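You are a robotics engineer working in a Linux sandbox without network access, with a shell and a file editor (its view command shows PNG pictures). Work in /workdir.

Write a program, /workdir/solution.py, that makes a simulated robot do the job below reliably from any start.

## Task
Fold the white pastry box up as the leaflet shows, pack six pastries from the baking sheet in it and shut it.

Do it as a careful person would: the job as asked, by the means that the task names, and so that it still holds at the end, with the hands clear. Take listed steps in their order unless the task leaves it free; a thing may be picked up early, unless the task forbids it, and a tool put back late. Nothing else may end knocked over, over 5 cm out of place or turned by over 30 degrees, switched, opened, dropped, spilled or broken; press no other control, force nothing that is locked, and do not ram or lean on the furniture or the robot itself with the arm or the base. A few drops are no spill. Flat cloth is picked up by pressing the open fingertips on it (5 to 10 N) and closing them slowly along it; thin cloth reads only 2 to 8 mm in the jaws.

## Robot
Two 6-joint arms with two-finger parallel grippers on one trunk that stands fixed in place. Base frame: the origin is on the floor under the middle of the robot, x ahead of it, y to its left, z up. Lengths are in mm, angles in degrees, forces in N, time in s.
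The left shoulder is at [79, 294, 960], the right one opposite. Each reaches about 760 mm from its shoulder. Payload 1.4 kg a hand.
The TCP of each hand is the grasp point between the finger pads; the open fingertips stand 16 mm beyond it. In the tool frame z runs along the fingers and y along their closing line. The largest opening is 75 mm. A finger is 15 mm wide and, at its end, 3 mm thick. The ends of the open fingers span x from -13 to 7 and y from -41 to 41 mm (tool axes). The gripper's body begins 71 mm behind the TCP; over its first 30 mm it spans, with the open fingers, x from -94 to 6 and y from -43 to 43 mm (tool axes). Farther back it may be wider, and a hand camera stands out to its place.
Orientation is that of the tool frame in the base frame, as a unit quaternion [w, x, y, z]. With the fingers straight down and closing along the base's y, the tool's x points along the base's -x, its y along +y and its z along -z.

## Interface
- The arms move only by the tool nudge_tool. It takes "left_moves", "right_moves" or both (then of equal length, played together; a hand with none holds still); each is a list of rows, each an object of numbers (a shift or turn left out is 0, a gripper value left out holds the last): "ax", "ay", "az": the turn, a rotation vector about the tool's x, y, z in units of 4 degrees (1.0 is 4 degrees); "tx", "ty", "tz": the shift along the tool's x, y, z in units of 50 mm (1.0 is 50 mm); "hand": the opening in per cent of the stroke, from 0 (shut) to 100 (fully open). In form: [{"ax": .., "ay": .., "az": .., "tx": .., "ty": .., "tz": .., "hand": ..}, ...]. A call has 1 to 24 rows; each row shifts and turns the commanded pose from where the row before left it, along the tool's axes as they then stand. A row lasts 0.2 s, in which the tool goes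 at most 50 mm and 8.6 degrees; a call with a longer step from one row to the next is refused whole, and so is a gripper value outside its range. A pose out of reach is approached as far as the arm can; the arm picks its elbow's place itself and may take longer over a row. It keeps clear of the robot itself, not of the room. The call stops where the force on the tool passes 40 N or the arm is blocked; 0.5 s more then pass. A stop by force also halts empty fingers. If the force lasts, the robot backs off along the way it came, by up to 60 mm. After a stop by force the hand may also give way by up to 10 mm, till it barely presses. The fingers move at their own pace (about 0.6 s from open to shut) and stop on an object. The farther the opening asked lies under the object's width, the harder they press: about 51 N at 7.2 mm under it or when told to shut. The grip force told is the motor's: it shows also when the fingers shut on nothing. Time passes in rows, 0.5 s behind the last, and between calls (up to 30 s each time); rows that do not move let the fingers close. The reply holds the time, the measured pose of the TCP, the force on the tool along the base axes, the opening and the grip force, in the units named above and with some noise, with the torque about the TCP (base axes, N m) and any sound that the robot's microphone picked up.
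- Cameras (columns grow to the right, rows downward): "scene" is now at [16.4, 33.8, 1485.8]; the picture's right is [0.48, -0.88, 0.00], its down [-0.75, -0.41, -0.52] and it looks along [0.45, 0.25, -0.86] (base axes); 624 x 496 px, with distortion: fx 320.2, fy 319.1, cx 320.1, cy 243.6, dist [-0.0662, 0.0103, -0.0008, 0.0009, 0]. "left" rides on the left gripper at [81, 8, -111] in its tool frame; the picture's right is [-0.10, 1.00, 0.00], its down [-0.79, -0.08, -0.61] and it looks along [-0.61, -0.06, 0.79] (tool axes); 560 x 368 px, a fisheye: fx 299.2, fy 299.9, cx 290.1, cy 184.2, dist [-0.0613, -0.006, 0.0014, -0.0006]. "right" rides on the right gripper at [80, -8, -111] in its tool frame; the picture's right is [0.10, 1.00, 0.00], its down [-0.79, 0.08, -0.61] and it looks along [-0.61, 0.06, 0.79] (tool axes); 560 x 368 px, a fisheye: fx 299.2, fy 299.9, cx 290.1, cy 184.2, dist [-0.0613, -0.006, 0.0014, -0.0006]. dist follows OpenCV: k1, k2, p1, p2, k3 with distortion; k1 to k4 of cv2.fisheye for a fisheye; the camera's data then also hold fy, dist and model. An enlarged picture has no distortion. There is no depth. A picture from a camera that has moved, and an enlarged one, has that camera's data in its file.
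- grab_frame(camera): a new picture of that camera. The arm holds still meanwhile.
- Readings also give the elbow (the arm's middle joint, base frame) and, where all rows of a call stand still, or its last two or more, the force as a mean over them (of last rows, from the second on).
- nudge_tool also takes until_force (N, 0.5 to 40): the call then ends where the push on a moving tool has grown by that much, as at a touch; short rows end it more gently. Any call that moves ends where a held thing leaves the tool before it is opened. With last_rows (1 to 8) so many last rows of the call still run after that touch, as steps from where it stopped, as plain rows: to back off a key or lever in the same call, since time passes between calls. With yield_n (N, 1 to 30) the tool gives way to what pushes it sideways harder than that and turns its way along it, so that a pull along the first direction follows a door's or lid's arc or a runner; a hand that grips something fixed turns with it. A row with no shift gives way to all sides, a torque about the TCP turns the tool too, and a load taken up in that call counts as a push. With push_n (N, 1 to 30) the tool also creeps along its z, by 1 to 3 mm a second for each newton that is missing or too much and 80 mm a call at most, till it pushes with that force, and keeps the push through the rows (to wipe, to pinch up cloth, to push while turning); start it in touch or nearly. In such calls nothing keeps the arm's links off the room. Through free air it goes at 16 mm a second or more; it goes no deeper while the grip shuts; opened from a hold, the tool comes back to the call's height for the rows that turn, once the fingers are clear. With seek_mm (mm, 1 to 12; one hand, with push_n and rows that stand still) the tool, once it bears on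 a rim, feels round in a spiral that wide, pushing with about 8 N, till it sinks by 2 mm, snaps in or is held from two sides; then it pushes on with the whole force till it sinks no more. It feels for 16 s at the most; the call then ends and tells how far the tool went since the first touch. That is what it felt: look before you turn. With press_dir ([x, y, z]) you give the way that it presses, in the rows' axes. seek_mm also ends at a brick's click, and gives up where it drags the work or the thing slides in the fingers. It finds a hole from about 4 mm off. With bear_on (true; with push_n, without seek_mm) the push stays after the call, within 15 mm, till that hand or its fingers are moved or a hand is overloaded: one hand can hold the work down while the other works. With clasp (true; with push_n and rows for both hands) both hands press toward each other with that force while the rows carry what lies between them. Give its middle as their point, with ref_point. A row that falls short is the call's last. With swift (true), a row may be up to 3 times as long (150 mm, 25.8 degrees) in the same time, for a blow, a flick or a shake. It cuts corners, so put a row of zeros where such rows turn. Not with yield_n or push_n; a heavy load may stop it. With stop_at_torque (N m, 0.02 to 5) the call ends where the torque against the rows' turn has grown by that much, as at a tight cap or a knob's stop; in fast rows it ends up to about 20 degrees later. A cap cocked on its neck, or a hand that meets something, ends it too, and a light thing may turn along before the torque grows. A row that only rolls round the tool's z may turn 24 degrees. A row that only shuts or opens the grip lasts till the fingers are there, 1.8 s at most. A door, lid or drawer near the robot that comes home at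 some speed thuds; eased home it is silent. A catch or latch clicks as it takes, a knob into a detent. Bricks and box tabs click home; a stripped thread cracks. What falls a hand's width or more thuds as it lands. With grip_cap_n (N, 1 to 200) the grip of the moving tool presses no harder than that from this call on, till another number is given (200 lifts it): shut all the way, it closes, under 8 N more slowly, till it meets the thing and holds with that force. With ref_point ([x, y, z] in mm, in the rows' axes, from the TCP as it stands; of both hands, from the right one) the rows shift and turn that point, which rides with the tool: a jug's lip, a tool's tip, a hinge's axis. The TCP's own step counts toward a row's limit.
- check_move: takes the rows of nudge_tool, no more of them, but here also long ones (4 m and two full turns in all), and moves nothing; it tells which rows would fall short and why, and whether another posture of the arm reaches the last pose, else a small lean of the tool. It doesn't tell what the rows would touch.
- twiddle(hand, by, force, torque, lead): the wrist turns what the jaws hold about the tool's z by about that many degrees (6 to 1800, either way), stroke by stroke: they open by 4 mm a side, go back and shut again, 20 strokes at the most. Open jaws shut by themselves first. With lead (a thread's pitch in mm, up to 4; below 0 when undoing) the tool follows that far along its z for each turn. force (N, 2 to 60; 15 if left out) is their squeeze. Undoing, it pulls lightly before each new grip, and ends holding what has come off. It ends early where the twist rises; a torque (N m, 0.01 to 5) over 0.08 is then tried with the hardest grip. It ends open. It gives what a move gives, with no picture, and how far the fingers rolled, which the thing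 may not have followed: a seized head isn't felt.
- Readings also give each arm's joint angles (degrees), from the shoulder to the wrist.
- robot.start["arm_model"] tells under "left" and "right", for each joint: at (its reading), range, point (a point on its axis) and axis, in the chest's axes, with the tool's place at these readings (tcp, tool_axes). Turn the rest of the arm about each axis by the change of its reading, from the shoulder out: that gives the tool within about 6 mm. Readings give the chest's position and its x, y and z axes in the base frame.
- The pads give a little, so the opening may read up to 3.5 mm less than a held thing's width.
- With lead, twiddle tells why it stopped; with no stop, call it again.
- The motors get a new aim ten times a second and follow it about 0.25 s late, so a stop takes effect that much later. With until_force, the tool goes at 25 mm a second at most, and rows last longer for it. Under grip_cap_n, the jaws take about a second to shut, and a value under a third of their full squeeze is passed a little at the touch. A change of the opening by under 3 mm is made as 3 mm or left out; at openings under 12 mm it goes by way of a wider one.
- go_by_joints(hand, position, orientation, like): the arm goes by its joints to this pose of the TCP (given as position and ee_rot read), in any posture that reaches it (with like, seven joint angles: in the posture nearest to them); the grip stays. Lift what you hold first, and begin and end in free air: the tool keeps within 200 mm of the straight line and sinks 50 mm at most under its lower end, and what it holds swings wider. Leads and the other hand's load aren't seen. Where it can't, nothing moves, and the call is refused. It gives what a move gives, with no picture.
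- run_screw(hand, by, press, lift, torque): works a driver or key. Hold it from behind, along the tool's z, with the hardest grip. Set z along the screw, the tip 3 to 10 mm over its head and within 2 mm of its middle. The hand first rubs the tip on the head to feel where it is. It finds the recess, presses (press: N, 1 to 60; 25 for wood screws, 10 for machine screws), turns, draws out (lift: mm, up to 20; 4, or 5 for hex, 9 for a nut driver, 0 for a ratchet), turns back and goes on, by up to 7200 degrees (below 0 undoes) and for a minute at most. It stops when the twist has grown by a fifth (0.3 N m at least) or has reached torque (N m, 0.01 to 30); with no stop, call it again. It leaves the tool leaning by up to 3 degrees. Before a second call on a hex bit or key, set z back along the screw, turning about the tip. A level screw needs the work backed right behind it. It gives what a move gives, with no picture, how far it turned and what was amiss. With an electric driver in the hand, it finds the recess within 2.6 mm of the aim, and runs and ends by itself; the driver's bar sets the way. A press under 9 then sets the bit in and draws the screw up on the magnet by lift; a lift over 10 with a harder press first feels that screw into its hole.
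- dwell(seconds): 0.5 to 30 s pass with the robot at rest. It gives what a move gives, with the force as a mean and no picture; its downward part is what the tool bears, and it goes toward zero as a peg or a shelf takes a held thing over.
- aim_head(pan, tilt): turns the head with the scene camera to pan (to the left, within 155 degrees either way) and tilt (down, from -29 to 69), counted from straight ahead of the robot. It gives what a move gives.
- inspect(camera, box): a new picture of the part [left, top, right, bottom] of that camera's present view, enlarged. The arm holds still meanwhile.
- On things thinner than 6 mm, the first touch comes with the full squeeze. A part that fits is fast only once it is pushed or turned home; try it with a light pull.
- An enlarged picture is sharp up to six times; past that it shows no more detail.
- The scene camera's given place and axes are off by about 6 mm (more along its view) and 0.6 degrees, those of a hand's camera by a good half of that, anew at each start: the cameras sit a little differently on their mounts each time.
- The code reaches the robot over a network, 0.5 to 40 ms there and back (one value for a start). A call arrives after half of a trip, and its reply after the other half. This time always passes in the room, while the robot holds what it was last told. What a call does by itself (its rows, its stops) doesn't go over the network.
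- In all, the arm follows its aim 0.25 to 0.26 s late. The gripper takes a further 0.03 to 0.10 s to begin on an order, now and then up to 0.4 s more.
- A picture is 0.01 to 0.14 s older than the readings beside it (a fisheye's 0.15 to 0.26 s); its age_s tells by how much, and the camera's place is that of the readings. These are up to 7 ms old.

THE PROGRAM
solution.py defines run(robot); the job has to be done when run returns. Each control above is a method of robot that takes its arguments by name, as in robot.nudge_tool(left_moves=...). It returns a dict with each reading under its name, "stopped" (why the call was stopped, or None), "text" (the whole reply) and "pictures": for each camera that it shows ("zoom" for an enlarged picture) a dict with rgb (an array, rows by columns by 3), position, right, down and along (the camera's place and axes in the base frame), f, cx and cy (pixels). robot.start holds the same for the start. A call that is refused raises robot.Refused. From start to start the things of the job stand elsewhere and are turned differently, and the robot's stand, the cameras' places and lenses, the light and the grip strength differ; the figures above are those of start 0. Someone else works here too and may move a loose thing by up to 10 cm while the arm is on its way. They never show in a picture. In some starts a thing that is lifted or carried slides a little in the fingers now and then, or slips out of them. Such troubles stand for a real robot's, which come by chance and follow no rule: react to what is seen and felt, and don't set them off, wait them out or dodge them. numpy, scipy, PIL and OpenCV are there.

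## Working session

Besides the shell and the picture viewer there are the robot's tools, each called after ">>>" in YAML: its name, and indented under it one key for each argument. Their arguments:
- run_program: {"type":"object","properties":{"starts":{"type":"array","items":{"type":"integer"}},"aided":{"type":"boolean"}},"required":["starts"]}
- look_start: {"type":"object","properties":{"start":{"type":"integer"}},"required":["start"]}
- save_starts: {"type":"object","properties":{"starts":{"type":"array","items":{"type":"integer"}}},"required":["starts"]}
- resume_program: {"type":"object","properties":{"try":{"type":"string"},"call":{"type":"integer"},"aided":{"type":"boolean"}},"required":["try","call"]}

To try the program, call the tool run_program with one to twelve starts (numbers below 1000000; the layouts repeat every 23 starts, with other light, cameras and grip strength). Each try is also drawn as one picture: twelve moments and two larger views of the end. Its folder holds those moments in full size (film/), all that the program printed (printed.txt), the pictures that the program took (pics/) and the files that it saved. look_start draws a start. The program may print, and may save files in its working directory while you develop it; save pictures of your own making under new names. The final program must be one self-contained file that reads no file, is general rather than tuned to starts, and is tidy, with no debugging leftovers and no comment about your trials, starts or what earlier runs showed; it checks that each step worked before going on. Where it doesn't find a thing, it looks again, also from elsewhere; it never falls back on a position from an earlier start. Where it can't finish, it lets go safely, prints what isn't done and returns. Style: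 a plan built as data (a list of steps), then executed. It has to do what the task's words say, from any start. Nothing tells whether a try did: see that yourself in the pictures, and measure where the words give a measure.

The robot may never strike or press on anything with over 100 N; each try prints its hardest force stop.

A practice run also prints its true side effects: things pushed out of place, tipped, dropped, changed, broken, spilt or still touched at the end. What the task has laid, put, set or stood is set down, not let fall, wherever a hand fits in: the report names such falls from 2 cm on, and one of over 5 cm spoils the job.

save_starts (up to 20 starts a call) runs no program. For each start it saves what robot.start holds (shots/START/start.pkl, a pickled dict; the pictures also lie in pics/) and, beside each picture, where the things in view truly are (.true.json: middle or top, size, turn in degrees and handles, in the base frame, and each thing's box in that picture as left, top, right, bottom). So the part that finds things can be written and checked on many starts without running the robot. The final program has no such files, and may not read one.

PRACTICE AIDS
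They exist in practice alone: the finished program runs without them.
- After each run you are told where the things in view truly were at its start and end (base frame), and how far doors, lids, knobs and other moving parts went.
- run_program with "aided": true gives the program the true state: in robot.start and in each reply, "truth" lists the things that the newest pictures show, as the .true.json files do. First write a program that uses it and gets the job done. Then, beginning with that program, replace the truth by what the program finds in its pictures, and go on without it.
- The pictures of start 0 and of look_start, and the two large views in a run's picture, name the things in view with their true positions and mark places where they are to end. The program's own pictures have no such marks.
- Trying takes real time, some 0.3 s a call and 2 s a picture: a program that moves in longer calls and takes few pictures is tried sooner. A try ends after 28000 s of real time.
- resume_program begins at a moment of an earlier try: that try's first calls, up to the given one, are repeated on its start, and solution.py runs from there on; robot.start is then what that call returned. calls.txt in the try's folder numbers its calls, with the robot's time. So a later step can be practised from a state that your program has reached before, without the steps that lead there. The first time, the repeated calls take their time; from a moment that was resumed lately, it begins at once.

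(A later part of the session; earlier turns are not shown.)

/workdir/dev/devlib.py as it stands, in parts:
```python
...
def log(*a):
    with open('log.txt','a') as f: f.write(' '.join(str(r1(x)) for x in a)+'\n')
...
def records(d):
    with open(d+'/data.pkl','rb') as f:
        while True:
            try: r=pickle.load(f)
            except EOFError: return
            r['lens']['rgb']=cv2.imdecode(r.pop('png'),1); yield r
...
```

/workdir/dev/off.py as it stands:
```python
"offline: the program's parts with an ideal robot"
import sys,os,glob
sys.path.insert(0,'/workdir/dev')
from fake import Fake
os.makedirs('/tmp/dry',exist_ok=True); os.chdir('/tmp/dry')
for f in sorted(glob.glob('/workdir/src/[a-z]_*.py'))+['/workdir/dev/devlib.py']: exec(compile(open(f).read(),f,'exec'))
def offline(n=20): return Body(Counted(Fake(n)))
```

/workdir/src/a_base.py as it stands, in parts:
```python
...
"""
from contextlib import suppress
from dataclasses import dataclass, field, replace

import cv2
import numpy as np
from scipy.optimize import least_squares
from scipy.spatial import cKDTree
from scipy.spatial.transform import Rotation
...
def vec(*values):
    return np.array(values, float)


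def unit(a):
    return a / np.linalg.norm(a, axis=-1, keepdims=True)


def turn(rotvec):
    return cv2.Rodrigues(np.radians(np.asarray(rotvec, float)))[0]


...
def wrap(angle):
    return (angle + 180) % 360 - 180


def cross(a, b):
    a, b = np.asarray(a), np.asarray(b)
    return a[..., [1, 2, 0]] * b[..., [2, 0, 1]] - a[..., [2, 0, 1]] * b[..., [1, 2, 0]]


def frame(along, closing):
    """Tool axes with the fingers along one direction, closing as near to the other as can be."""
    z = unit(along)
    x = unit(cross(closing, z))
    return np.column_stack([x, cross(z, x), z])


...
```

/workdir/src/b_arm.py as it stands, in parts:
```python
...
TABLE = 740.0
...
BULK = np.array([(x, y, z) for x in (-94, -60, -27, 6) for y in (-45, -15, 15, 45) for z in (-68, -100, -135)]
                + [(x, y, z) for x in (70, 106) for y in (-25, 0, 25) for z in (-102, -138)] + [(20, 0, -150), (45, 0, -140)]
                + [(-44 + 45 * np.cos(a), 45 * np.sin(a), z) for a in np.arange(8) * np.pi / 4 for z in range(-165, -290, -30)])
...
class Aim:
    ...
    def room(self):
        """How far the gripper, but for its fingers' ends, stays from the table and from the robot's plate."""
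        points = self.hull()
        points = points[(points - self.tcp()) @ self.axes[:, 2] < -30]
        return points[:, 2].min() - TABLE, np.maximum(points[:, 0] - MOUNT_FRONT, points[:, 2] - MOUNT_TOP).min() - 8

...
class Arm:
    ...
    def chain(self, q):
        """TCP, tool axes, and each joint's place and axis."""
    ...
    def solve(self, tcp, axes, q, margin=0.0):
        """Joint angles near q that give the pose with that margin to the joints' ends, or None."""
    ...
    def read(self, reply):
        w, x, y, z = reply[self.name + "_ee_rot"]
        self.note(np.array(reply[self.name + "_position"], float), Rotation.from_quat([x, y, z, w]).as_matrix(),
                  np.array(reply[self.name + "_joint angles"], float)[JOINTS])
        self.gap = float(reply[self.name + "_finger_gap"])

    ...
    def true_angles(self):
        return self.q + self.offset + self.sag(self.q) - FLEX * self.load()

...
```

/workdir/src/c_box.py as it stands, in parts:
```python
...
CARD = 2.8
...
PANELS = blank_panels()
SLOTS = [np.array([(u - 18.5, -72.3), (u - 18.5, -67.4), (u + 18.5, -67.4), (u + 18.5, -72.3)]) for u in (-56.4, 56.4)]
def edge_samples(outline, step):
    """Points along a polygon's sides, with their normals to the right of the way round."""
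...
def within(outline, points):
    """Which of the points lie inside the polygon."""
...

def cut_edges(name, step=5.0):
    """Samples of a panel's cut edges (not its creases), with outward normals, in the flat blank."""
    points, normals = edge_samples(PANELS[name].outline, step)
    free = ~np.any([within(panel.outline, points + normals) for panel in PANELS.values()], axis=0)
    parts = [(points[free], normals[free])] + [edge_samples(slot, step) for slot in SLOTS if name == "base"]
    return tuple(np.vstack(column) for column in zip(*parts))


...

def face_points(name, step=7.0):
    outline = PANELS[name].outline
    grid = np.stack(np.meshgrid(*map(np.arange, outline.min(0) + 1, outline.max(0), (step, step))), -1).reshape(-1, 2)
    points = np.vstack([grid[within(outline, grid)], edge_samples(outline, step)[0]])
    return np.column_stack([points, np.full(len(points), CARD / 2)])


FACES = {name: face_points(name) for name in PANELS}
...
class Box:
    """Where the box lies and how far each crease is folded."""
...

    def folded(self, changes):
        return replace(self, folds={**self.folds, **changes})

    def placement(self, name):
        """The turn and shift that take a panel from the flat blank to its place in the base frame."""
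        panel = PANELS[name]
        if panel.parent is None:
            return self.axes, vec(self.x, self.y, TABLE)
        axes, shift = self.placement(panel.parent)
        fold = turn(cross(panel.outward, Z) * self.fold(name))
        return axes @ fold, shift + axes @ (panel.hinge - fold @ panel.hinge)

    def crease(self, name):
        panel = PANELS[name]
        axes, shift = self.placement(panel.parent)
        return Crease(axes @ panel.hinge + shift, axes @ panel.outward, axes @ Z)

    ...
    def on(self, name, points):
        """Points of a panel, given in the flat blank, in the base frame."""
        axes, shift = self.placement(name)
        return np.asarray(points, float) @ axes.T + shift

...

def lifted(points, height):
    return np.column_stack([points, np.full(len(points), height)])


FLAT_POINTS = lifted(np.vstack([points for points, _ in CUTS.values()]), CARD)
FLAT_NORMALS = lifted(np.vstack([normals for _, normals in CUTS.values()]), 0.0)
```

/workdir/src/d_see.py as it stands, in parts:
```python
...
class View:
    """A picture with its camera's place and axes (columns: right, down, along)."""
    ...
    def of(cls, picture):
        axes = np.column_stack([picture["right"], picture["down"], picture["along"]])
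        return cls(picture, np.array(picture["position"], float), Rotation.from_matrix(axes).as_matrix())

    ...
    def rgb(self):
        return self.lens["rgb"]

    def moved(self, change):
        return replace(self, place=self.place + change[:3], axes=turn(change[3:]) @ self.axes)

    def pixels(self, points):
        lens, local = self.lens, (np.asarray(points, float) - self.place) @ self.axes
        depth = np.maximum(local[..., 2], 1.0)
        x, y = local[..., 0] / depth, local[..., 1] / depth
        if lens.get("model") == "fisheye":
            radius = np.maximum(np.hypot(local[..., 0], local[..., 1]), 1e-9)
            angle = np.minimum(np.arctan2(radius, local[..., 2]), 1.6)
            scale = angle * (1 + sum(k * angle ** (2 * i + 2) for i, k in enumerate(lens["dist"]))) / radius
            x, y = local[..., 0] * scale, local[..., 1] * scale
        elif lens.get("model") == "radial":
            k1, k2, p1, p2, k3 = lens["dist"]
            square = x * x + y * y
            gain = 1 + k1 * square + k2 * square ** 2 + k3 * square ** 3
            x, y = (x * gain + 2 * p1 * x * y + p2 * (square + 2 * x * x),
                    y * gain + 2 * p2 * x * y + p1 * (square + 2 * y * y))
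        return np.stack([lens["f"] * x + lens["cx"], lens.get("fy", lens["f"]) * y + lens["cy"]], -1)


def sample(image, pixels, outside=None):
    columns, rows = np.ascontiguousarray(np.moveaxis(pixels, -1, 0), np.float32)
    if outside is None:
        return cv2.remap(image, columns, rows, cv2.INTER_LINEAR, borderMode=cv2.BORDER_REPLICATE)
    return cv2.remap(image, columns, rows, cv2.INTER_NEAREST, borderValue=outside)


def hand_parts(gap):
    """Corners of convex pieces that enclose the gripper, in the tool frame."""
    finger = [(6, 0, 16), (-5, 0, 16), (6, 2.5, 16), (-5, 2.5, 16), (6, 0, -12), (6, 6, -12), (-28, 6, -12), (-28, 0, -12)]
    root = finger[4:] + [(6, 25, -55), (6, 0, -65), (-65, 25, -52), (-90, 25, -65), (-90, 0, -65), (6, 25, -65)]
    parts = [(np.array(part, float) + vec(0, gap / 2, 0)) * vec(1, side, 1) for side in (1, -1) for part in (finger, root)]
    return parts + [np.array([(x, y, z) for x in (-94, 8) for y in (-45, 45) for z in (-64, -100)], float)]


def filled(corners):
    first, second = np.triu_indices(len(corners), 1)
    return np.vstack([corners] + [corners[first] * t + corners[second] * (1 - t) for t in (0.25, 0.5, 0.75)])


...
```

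```bash
cd /workdir; mkdir -p old; cp -r src old/src1; python3 - <<'EOF'
import re
s=open('src/c_box.py').read()
a=s.index('def cut_edges'); b=s.index('def face_points')
s=s[:a]+'''def lifted(points, height):
    return np.column_stack([points, np.full(len(points), height)])


def blank_edges(step=5.0):
    """Samples of all edges of the flat blank: their panel's number, place, outward normal and whether the card is cut there."""
    parts = []
    for number, outline in [*enumerate(panel.outline for panel in PANELS.values()), *((0, slot) for slot in SLOTS)]:
        points, normals = edge_samples(outline, step)
        joined = np.any([within(panel.outline, points + normals) for panel in PANELS.values()], axis=0)
        cut = ~joined | any(outline is slot for slot in SLOTS)
        parts.append((np.full(len(points), number), lifted(points, 0.0), lifted(normals, 0.0), cut))
    return [np.concatenate(column) for column in zip(*parts)]


def half_planes(outline, count=12):
    """The panel's convex hull as that many rows (a, b, c), with a u + b v + c <= 0 inside."""
    return np.resize(ConvexHull(outline).equations, (count, 3))


NAMES = list(PANELS)
EDGE_PANEL, EDGE_POINT, EDGE_NORMAL, EDGE_CUT = blank_edges()
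BOUNDS = np.array([half_planes(panel.outline) for panel in PANELS.values()])


def family(name):
    """The panel and all that hang on it."""
    return [name] + [member for other, panel in PANELS.items() if panel.parent == name for member in family(other)]


'''+s[b:]
s=s.replace('''    points = np.vstack([grid[within(outline, grid)], edge_samples(outline, step)[0]])
    return np.column_stack([points, np.full(len(points), CARD / 2)])
''','''    return lifted(np.vstack([grid[within(outline, grid)], edge_samples(outline, step)[0]]), CARD / 2)
''')
s=s[:s.index('\n\ndef lifted(points, height):\n    return np.column_stack([points, np.full(len(points), height)])\n\n\nFLAT_POINTS')]
s=s.replace('''    def crease(self, name):''','''    def placements(self):
        return map(np.array, zip(*map(self.placement, PANELS)))

    def crease(self, name):''')
s=s.replace('''    def folded(self, changes):''','''    def moved(self, change):
        return replace(self, x=self.x + change[0], y=self.y + change[1], yaw=wrap(self.yaw + change[2]))

    def apart(self, other):
        """About how far the rim of the base moves from this pose to the other."""
        return np.hypot(other.x - self.x, other.y - self.y) + 2.5 * abs(wrap(other.yaw - self.yaw))

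    def folded(self, changes):''')
s=s.replace('''        axes, shift = self.placement(panel.parent)
        fold = turn(''','''        axes, shift = self.placement(panel.parent)
        if not self.fold(name):
            return axes, shift
        fold = turn(''')
open('src/c_box.py','w').write(s)
s=open('src/a_base.py').read()
s=s.replace('from contextlib import suppress\n','from contextlib import suppress\nfrom copy import copy\n').replace('from dataclasses import dataclass, field, replace\n','from dataclasses import dataclass, field, replace\nfrom itertools import product\n').replace('import cKDTree','import ConvexHull, cKDTree')
open('src/a_base.py','w').write(s)
EOF
python3 - <<'EOF'
s=open('/workdir/src/d_see.py').read()
head=s[:s.index('def filled(corners)')]
new=head+'''def arm_parts(arm):
    """Corners of convex pieces that enclose the whole arm, in the base frame."""
    tcp, axes, joints, _ = arm.chain(arm.true_angles())
    ball = unit(np.array([corner for corner in product((-1, 0, 1), repeat=3) if np.abs(corner).sum() % 2], float))
    links = [np.vstack([joints[i] + radius * ball, joints[i + 1] + radius * ball]) for i, radius in enumerate((75, 80, 85, 65, 60))]
    mount = np.vstack([arm.camera[0] + 32 * ball, vec(-20, 0, -160) + 14 * ball])
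    return links + [part @ axes.T + tcp for part in hand_parts(arm.gap) + [BULK[BULK[:, 0] < 10], mount]]


def filled(corners):
    first, second = np.triu_indices(len(corners), 1)
    return np.vstack([corners] + [corners[first] * t + corners[second] * (1 - t) for t in (0.25, 0.5, 0.75)])


def paint(view, parts, grow):
    mask = np.zeros(view.rgb.shape[:2], np.uint8)
    for corners in parts:
        pixels = np.clip(view.pixels(filled(corners)), -4000, 4000)
        cv2.fillConvexPoly(mask, cv2.convexHull(pixels.round().astype(np.int32)), 1)
    return cv2.dilate(mask, np.ones((2 * grow + 1, 2 * grow + 1), np.uint8))


def colours(view):
    """Maps that shadows hardly change: tint (blue against red) and lack of green; and the brightness."""
    red, green, blue = np.moveaxis(np.log(cv2.GaussianBlur(view.rgb.astype(np.float32), (0, 0), 0.7) + 8), -1, 0)
    return blue - red, 0.62 * red + 0.38 * blue - green, blue


# ---------------------------------------------------------------- the table, seen from above

CELL = 4.0
GROUND = np.stack([*np.meshgrid(np.arange(100, 950, CELL), np.arange(-620, 860, CELL), indexing="ij")], -1)
GROUND = np.dstack([GROUND, np.full(GROUND.shape[:2], TABLE)])
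UNDER_PLATE = 192.0                 # the robot's plate hides the table up to here
LOW, SOFT, TALL = 26, 120, 250      # heights of the baking sheet with its pastries, of cloth, and of anything else


def lookup(grid, points):
    cells = ((points[..., :2] - GROUND[0, 0, :2]) / CELL).round().astype(int)
    return grid[np.clip(cells[..., 0], 0, grid.shape[0] - 1), np.clip(cells[..., 1], 0, grid.shape[1] - 1)]


def distance_to(mask):
    return CELL * cv2.distanceTransform((~mask).astype(np.uint8), cv2.DIST_L2, 5)


def opened(mask, radius):
    return distance_to(distance_to(~mask) > radius) <= radius


def patches(mask):
    count, labels = cv2.connectedComponents(mask.astype(np.uint8))
    return [labels == label for label in range(1, count)]


def from_above(view):
    """The colour maps over the table's plane, and where the picture shows it."""
    pixels = view.pixels(GROUND)
    return [sample(image, pixels) for image in colours(view)], (sample(view.hidden, pixels, 1) == 0) & (GROUND[..., 0] > UNDER_PLATE)


def silhouette(view, box):
    """The part of the table that the box hides from the camera."""
    mask = np.zeros(GROUND.shape[:2], np.uint8)
    for name, panel in PANELS.items():
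        cells = (view.onto(box.on(name, lifted(panel.outline, CARD / 2)), TABLE) - GROUND[0, 0])[:, 1::-1] / CELL
        cv2.fillPoly(mask, [(cells * 8).round().astype(np.int32)], 1, shift=3)
    return mask > 0


class Room:
    """The table top and what else stands on it."""

    def __init__(self, view):
        (tint, red, light), seen = from_above(view)
        ahead = seen & (np.abs(GROUND[..., :2] - (540, 200)) < (220, 330)).all(-1)
        self.tint = np.percentile(tint[ahead], 28)
        wood = seen & (np.abs(tint - self.tint) < 0.17)
        self.red, self.light = np.median(red[wood & ahead]), np.median(light[wood & ahead])
        top = max(patches(opened(wood, 26)), key=lambda patch: (patch & ahead).sum())
        top |= np.any([patch for patch in patches(opened(wood, 26)) if (patch & ahead).any()], axis=0)
        hull = cv2.fillConvexPoly(np.zeros(top.shape, np.uint8), cv2.convexHull(np.argwhere(top)[:, ::-1].astype(np.int32)), 1)
        self.inside = distance_to(hull == 0)
        self.things = np.zeros(top.shape)
        self.chart()

    def chart(self):
        self.free = distance_to(self.things > 0)
        self.height = TABLE + np.max([height * (distance_to(self.things >= height) < spare)
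                                      for height, spare in ((LOW, 10), (SOFT, 22), (TALL, 22))], axis=0)

    def update(self, view, box):
        """Note the things that the picture shows beside the box."""
        (tint, red, light), seen = from_above(view)
        seen &= distance_to(silhouette(view, box)) > 9
        cloth = opened(seen & (red > self.red + 0.15), 8)
        other = seen & (self.inside > 14) & (np.abs(tint - self.tint) > 0.2) & (distance_to(cloth) > 12)
        things = SOFT * cloth
        for patch in patches(opened(other, 8)):
            if self.inside[patch].max() > 45:
                bright = (patch & (light > self.light)).sum() * CELL ** 2 > 6000
                things[patch] = TALL if bright else LOW
        self.things = np.where(seen, things, self.things)
        self.chart()

    def bare(self, points):
        """Which points of the table's plane are bare wood."""
        return (lookup(self.inside, points) > 5) & (lookup(self.free, points) > 5) & (points[..., 0] > UNDER_PLATE)

    def spare(self, points):
        """How far the points are above the things on the table."""
        return (points[:, 2] - lookup(self.height, points)).min()

    def search(self, view, box, turns, radius):
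        """The poses within that radius of the box at which its silhouette fits the picture best."""
        (tint, _, light), seen = from_above(view)
        card = np.where((tint > self.tint + 0.2) & (light > self.light - 0.45), 1, -1) * (seen & (self.inside > 0))
        near = np.linalg.norm(GROUND[..., :2] - (box.x, box.y), axis=-1) < radius
        centre = np.array(card.shape) // 2
        found = []
        for angle in turns:
            model = Box(*GROUND[(*centre,)][:2], box.yaw + angle, box.folds)
            mask = silhouette(view.moved(vec(model.x - box.x, model.y - box.y, 0, 0, 0, 0)), model)
            ring = ~mask & (distance_to(mask) < 18)
            fit = cv2.filter2D(card.astype(np.float32), -1, mask / mask.sum() - ring / ring.sum(), borderType=cv2.BORDER_CONSTANT)
            cell = np.unravel_index(np.argmax(np.where(near, fit, -9)), fit.shape)
            found.append((fit[cell], Box(*GROUND[cell][:2], wrap(model.yaw), box.folds)))
        poses = []
        for _, pose in sorted(found, key=lambda item: -item[0]):
            if all(pose.apart(other) > 35 for other in poses):
                poses.append(pose)
        return poses[:3]


# ---------------------------------------------------------------- fitting the box's edges to a picture

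def card_map(view):
    """An image in which the white card is high, and the table and the card's brown cut faces are low."""
    tint, _, light = colours(view)
    return tint + 0.3 * light


class Edges:
    """The edges of the box at which a camera sees white card give way to the table or to a cut face."""

    def __init__(self, view, box, room, names=NAMES):
        axes, shifts = box.placements()
        eyes = np.einsum("pji,pj->pi", axes, view.place - shifts)

        def nearest_card(points, skip):
            """The share of the way to each point at which its ray meets the first panel."""
            rays = np.einsum("pji,nj->npi", axes, points - view.place)
            share = (CARD / 2 - eyes[:, 2]) / (rays[..., 2] + 1e-9)
            hits = np.dstack([eyes[:, :2] + share[..., None] * rays[..., :2], np.ones(share.shape)])
            met = (np.einsum("npi,pki->npk", hits, BOUNDS).max(-1) < 0) & (np.arange(len(axes)) != skip)
            return np.where(met, share, np.inf).min(1)

        chosen = np.isin(EDGE_PANEL, [NAMES.index(name) for name in names])
        panel, normal, cut = EDGE_PANEL[chosen], EDGE_NORMAL[chosen], EDGE_CUT[chosen]
        face = np.sign(eyes[panel, 2:] - CARD / 2) * Z
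        local = EDGE_POINT[chosen] + (Z + face) * CARD / 2
        sight = unit(eyes[panel] - local)
        width = CARD * np.maximum((sight * normal).sum(1), 0)
        brown = cut & (width > 1.1)
        side = unit(cross(cross(Z, normal), sight))
        side *= np.sign((side * (normal - face * brown[:, None])).sum(1, keepdims=True))
        self.panel, self.local = panel, local
        points, beyond = self.place(axes, shifts), self.place(axes, shifts, side * (width[:, None] + 3))
        distance = np.linalg.norm(points - view.place, axis=1)
        visible = (nearest_card(points, panel[:, None]) - 1) * distance > -3.5
        backed = np.isfinite(nearest_card(beyond, -1))
        framed = ~backed & room.bare(view.onto(beyond, TABLE)) & (np.abs(sight[:, 2]) > 0.08)
        near, far = visible & (brown | framed), visible & brown & backed
        self.panel = np.r_[panel[near], panel[far]]
        self.local = np.vstack([local[near], (local - face * CARD)[far]])
        tangent = cross(Z, np.vstack([normal[near], normal[far]]))
        self.pixels = view.pixels(self.place(axes, shifts))
        along = view.pixels(self.place(axes, shifts, tangent)) - self.pixels
        outward = view.pixels(self.place(axes, shifts, np.vstack([side[near], -side[far]]))) - self.pixels
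        across = unit(np.stack([-along[:, 1], along[:, 0]], -1) + 1e-9)
        self.across = across * np.sign((outward * across).sum(1, keepdims=True))
        keep = sample(view.hidden, np.vstack([self.pixels, vec(0, 0)])[None], 1)[0, :-1] == 0
        self.panel, self.local, self.pixels, self.across = (part[keep] for part in (self.panel, self.local, self.pixels, self.across))

    def place(self, axes, shifts, offset=0.0):
        return np.einsum("nij,nj->ni", axes[self.panel], self.local + offset) + shifts[self.panel]

    def evidence(self, image):
        """Positive for each point that lies on a step of the image, negative for each that does not."""
        if not len(self.panel):
            return np.zeros(0)
        inner, outer = sample(image, np.stack([self.pixels - 1.5 * self.across, self.pixels + 1.5 * self.across]))
        return np.clip((inner - outer) / 0.25, 0, 1) - 0.35

    def steps(self, image, hidden, reach):
        """How far along its normal each point's step lies, and whether there is one."""
        offsets = np.arange(-reach - 1, reach + 1.01, 0.5)
        line = self.pixels[:, None] + offsets[None, :, None] * self.across[:, None]
        beside = np.stack([-self.across[:, 1], self.across[:, 0]], -1)[:, None]
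        profile = sum(sample(image, line + k * beside) for k in (-1.5, 0, 1.5)) / 3
        drop = np.minimum(profile[:, :-4] - profile[:, 4:], 0.6) * (sample(hidden, line, 1)[:, 2:-2] == 0)
        offsets, index = offsets[2:-2], np.arange(len(line))
        best = np.clip(np.argmax(drop * np.exp(-0.5 * (offsets / reach) ** 2), 1), 1, len(offsets) - 2)
        before, peak, after = drop[index, best - 1], drop[index, best], drop[index, best + 1]
        fraction = np.clip((before - after) / (2 * np.minimum(before - 2 * peak + after, -1e-6)), -1, 1)
        return offsets[best] + 0.5 * fraction, peak > 0.09


@dataclass
class Fit:
    view: View
    box: Box
    information: np.ndarray
    matched: int
    expected: int

    def good(self, least=60):
        return self.matched >= max(least, 0.62 * self.expected)


def fit_edges(room, place, spread, reaches):
    """Fit values with that spread about 0, where place(values) gives the view and the box that they stand for."""
    values, prior = np.zeros(len(spread)), np.asarray(spread, float) ** -2
    image = card_map(place(values)[0])
    for reach in reaches:
        view, box = place(values)
        edges = Edges(view, box, room)
        if len(edges.panel) < 10:
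            return Fit(view, box, np.diag(prior), 0, 0)

        def outward(trial):
            seen, shape = place(trial)
            return ((seen.pixels(edges.place(*shape.placements())) - edges.pixels) * edges.across).sum(1)

        offsets, found = edges.steps(image, view.hidden, reach)
        slopes = np.stack([outward(values + 0.01 * e) / 0.01 for e in np.eye(len(values))], 1)[found]
        offsets, change = offsets[found], np.zeros(len(values))
        for scale in reach / vec(2, 4, 6, 8):
            weights = (1 + ((offsets - slopes @ change) / max(scale, 0.6)) ** 2) ** -1.5 / max(scale, 0.7) ** 2 / 3
            information = slopes.T @ (slopes * weights[:, None]) + np.diag(prior)
            change = np.linalg.solve(information, slopes.T @ (weights * offsets) - values * prior)
        values = values + change
    return Fit(*place(values), information, int((np.abs(offsets - slopes @ change) < 1.3).sum()), len(found))


def fit_view(room, view, box, spread):
    """Where the camera must be for the box to show as it does."""
    return fit_edges(room, lambda values: (view.moved(values), box), spread, (28, 20, 14, 9, 5, 3, 2, 2))


def fit_box(room, view, box, loose, reaches):
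    """The pose of the box, and the folds that `loose` gives a spread for."""
    def place(values):
        return view, box.moved(values).folded({name: box.fold(name) + change for name, change in zip(loose, values[3:])})
    return fit_edges(room, place, [12, 12, 4, *loose.values()], reaches)


def scan_fold(room, view, box, name, low, high):
    """The angle between those at which the panel's edges fit the picture best; in doubt, the one expected."""
    image, names = card_map(view), family(name)
    crease = box.crease(name)
    length = max(np.linalg.norm(cross(box.on(member, FACES[member]) - crease.origin, crease.axis), axis=1).max() for member in names)
    angles = np.arange(low, high, 80 / length)
    scores = [Edges(view, box.folded({name: angle}), room, names).evidence(image).sum() for angle in angles]
    return angles[np.argmax(scores - 0.04 * np.abs(angles - box.fold(name)))]
'''
new=new.replace('''    def pixels(self, points):''','''    def onto(self, points, height):
        """Where the rays through the points meet the level at that height."""
        rays = points - self.place
        return self.place + rays * (height - self.place[2]) / rays[..., 2:]

    def pixels(self, points):''')
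open('/workdir/src/d_see.py','w').write(new)
EOF
cat > dev/v16.py <<'EOF'
exec(open('/workdir/dev/off.py').read())
tiles=[]
for s in (5,8,10,11,13,16,17,22):
    R=list(records(f'/workdir/runs/059_start{s}')); body=offline(s)
    V=[]
    for r in R:
        v=View.of(r['lens'])
        for a,(q,g) in zip(body.arms,r['arms']): a.true_angles=lambda q=q:q; a.gap=g
        v.hidden=paint(v,[p for a in body.arms for p in arm_parts(a)],3); V.append(v)
    t=time.time(); room=Room(V[0]); poses=room.search(V[0],Box(430,220,0),np.arange(0,360,5),300); t1=time.time()-t
    fits=[fit_box(room,V[1],p,{},(14,9,5,3,2)) for p in poses]; f=max(fits,key=lambda f:f.matched)
    room.update(V[0],f.box); T=R[0]['truth'][0]
    print(s,T['centre'][:2],T['yaw'],vec(f.box.x,f.box.y,f.box.yaw),[(f.matched,f.expected) for f in fits],round(t1,1),round(time.time()-t,1),vec(room.tint,room.red,room.light)*10)
    im=sample(V[0].rgb,V[0].pixels(GROUND)).copy(); seen=from_above(V[0])[1]; im[~seen]//=2
    for m,c in((room.inside>0,(0,255,0)),(room.things==LOW,(255,255,0)),(room.things==SOFT,(255,0,255)),(room.things==TALL,(0,0,255)),(silhouette(V[0],f.box),(0,255,255))):
        im[m&(distance_to(~m)<5)]=c
    tiles.append(im[::-1,::-1])
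cv2.imwrite('/tmp/m.png',np.vstack([np.hstack(tiles[i:i+4]) for i in range(0,8,4)])[...,::-1])
EOF
python3 dev/v16.py
```

```text
5 [417.0, 296.0] -68.0 [404.5 289.3 -67.7] [(161, 361), (62, 362), (37, 345)] 0.7 0.9 [-5.1  0.  44.9]
8 [460.0, 289.0] -4.0 [477.4 293.6  -3.6] [(137, 349), (63, 379), (40, 373)] 0.7 0.9 [-1.9 -0.5 46.1]
10 [436.0, 281.0] -111.0 [ 442.6  284.3 -110.3] [(309, 334), (71, 364), (43, 378)] 0.6 0.9 [-5.3  0.  43.1]
11 [518.0, 181.0] 147.0 [520.6 173.4 146.7] [(322, 357), (72, 308), (38, 345)] 0.6 0.9 [-5.3 -0.2 45.4]
13 [395.0, 290.0] -132.0 [ 397.7  296.8 -132.4] [(166, 359), (64, 367), (37, 358)] 0.6 0.9 [-5.4  0.1 43.3]
16 [399.0, 241.0] -72.0 [394.5 243.3 -72. ] [(297, 361), (74, 361), (44, 345)] 0.7 0.9 [-5.8  0.3 43.8]
17 [288.0, 134.0] -90.0 [303.4 128.7 -90.3] [(188, 256), (56, 293), (54, 286)] 0.6 0.8 [-5.7  0.2 45.2]
22 [436.0, 131.0] 33.0 [447.7 133.2  32.5] [(241, 289), (37, 321), (67, 276)] 0.6 0.8 [-5.6  0.2 44.3]/workdir/src/d_see.py:105: RuntimeWarning: overflow encountered in multiply
  return CELL * cv2.distanceTransform((~mask).astype(np.uint8), cv2.DIST_L2, 5)
```

View /tmp/m.png

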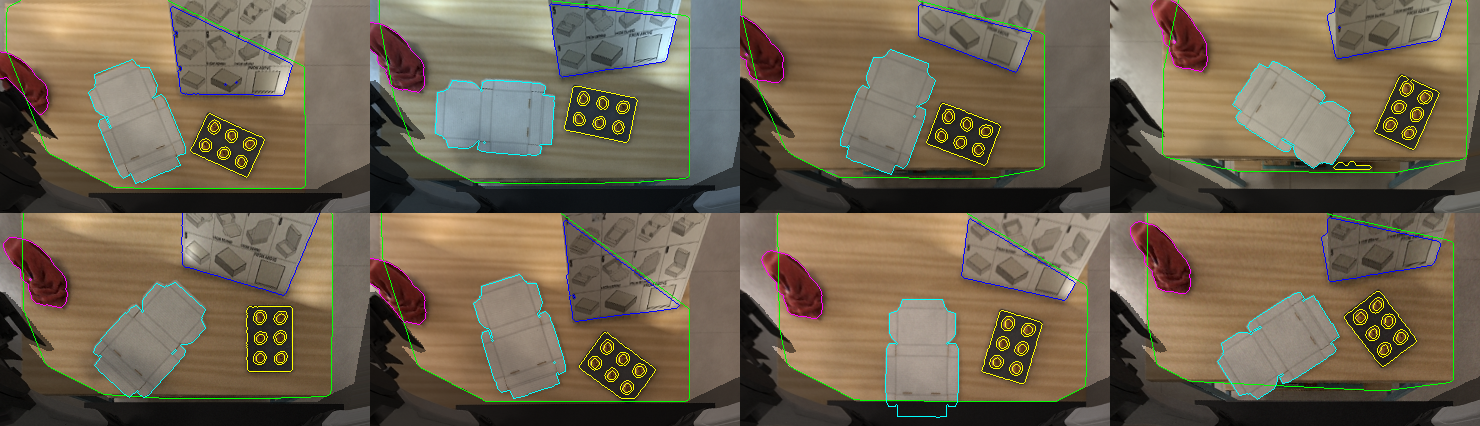

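```bash
cd /workdir; python3 - <<'EOF'
s=open('src/d_see.py').read()
a=s.index('        top = max(patches(opened(wood, 26))'); b=s.index('        self.things = np.zeros(top.shape)')
s=s[:a]+'''        wood = opened(wood & (light > self.light - 0.35), 24)
        top = np.any([patch for patch in patches(wood) if (patch & ahead).any()], axis=0)
        corners = cv2.boxPoints(cv2.minAreaRect(np.argwhere(top)[:, ::-1].astype(np.int32)))
        self.inside = distance_to(cv2.fillConvexPoly(np.zeros(top.shape, np.uint8), corners.round().astype(np.int32), 1) == 0)
'''+s[b:]
s=s.replace("return CELL * cv2.distanceTransform((~mask).astype(np.uint8), cv2.DIST_L2, 5)","return CELL * np.minimum(cv2.distanceTransform((~mask).astype(np.uint8), cv2.DIST_L2, 5), 999)")
s=s.replace("for patch in patches(opened(other, 8)):","for patch in patches(opened(~opened(~other, 6), 8)):")
open('src/d_see.py','w').write(s)
s=open('dev/v16.py').read()
s=s.replace("f=max(fits,key=lambda f:f.matched)","f=max(fits,key=lambda f:f.matched); fits.append(fit_view(room,V[1],f.box,[10,10,8,.8,.8,.8]))")
open('dev/v16.py','w').write(s)
EOF
python3 dev/v16.py
```

```text
5 [417.0, 296.0] -68.0 [404.5 289.2 -67.8] [(155, 361), (62, 362), (37, 345), (352, 361)] 0.4 0.7 [-5.1  0.  44.9]
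8 [460.0, 289.0] -4.0 [477.4 293.6  -3.6] [(137, 349), (63, 379), (40, 373), (306, 333)] 0.4 0.7 [-1.9 -0.5 46.1]
10 [436.0, 281.0] -111.0 [ 442.6  284.3 -110.3] [(309, 334), (71, 364), (43, 378), (309, 334)] 0.5 0.7 [-5.3  0.  43.1]
11 [518.0, 181.0] 147.0 [520.4 173.4 146.6] [(278, 318), (58, 273), (38, 326), (285, 319)] 0.5 0.8 [-5.3 -0.2 45.4]
13 [395.0, 290.0] -132.0 [ 397.7  296.7 -132.4] [(165, 358), (64, 367), (36, 359), (352, 358)] 0.5 0.8 [-5.4  0.1 43.3]
16 [399.0, 241.0] -72.0 [394.5 243.3 -72. ] [(297, 361), (74, 361), (44, 345), (351, 361)] 0.5 0.8 [-5.8  0.3 43.8]
17 [288.0, 134.0] -90.0 [303.5 129.1 -90.5] [(214, 256), (58, 285), (52, 293), (246, 256)] 0.6 0.9 [-5.7  0.2 45.2]
22 [436.0, 131.0] 33.0 [447.8 133.3  32.6] [(235, 279), (239, 293), (64, 267), (272, 275)] 0.6 0.8 [-5.6  0.2 44.3]
```

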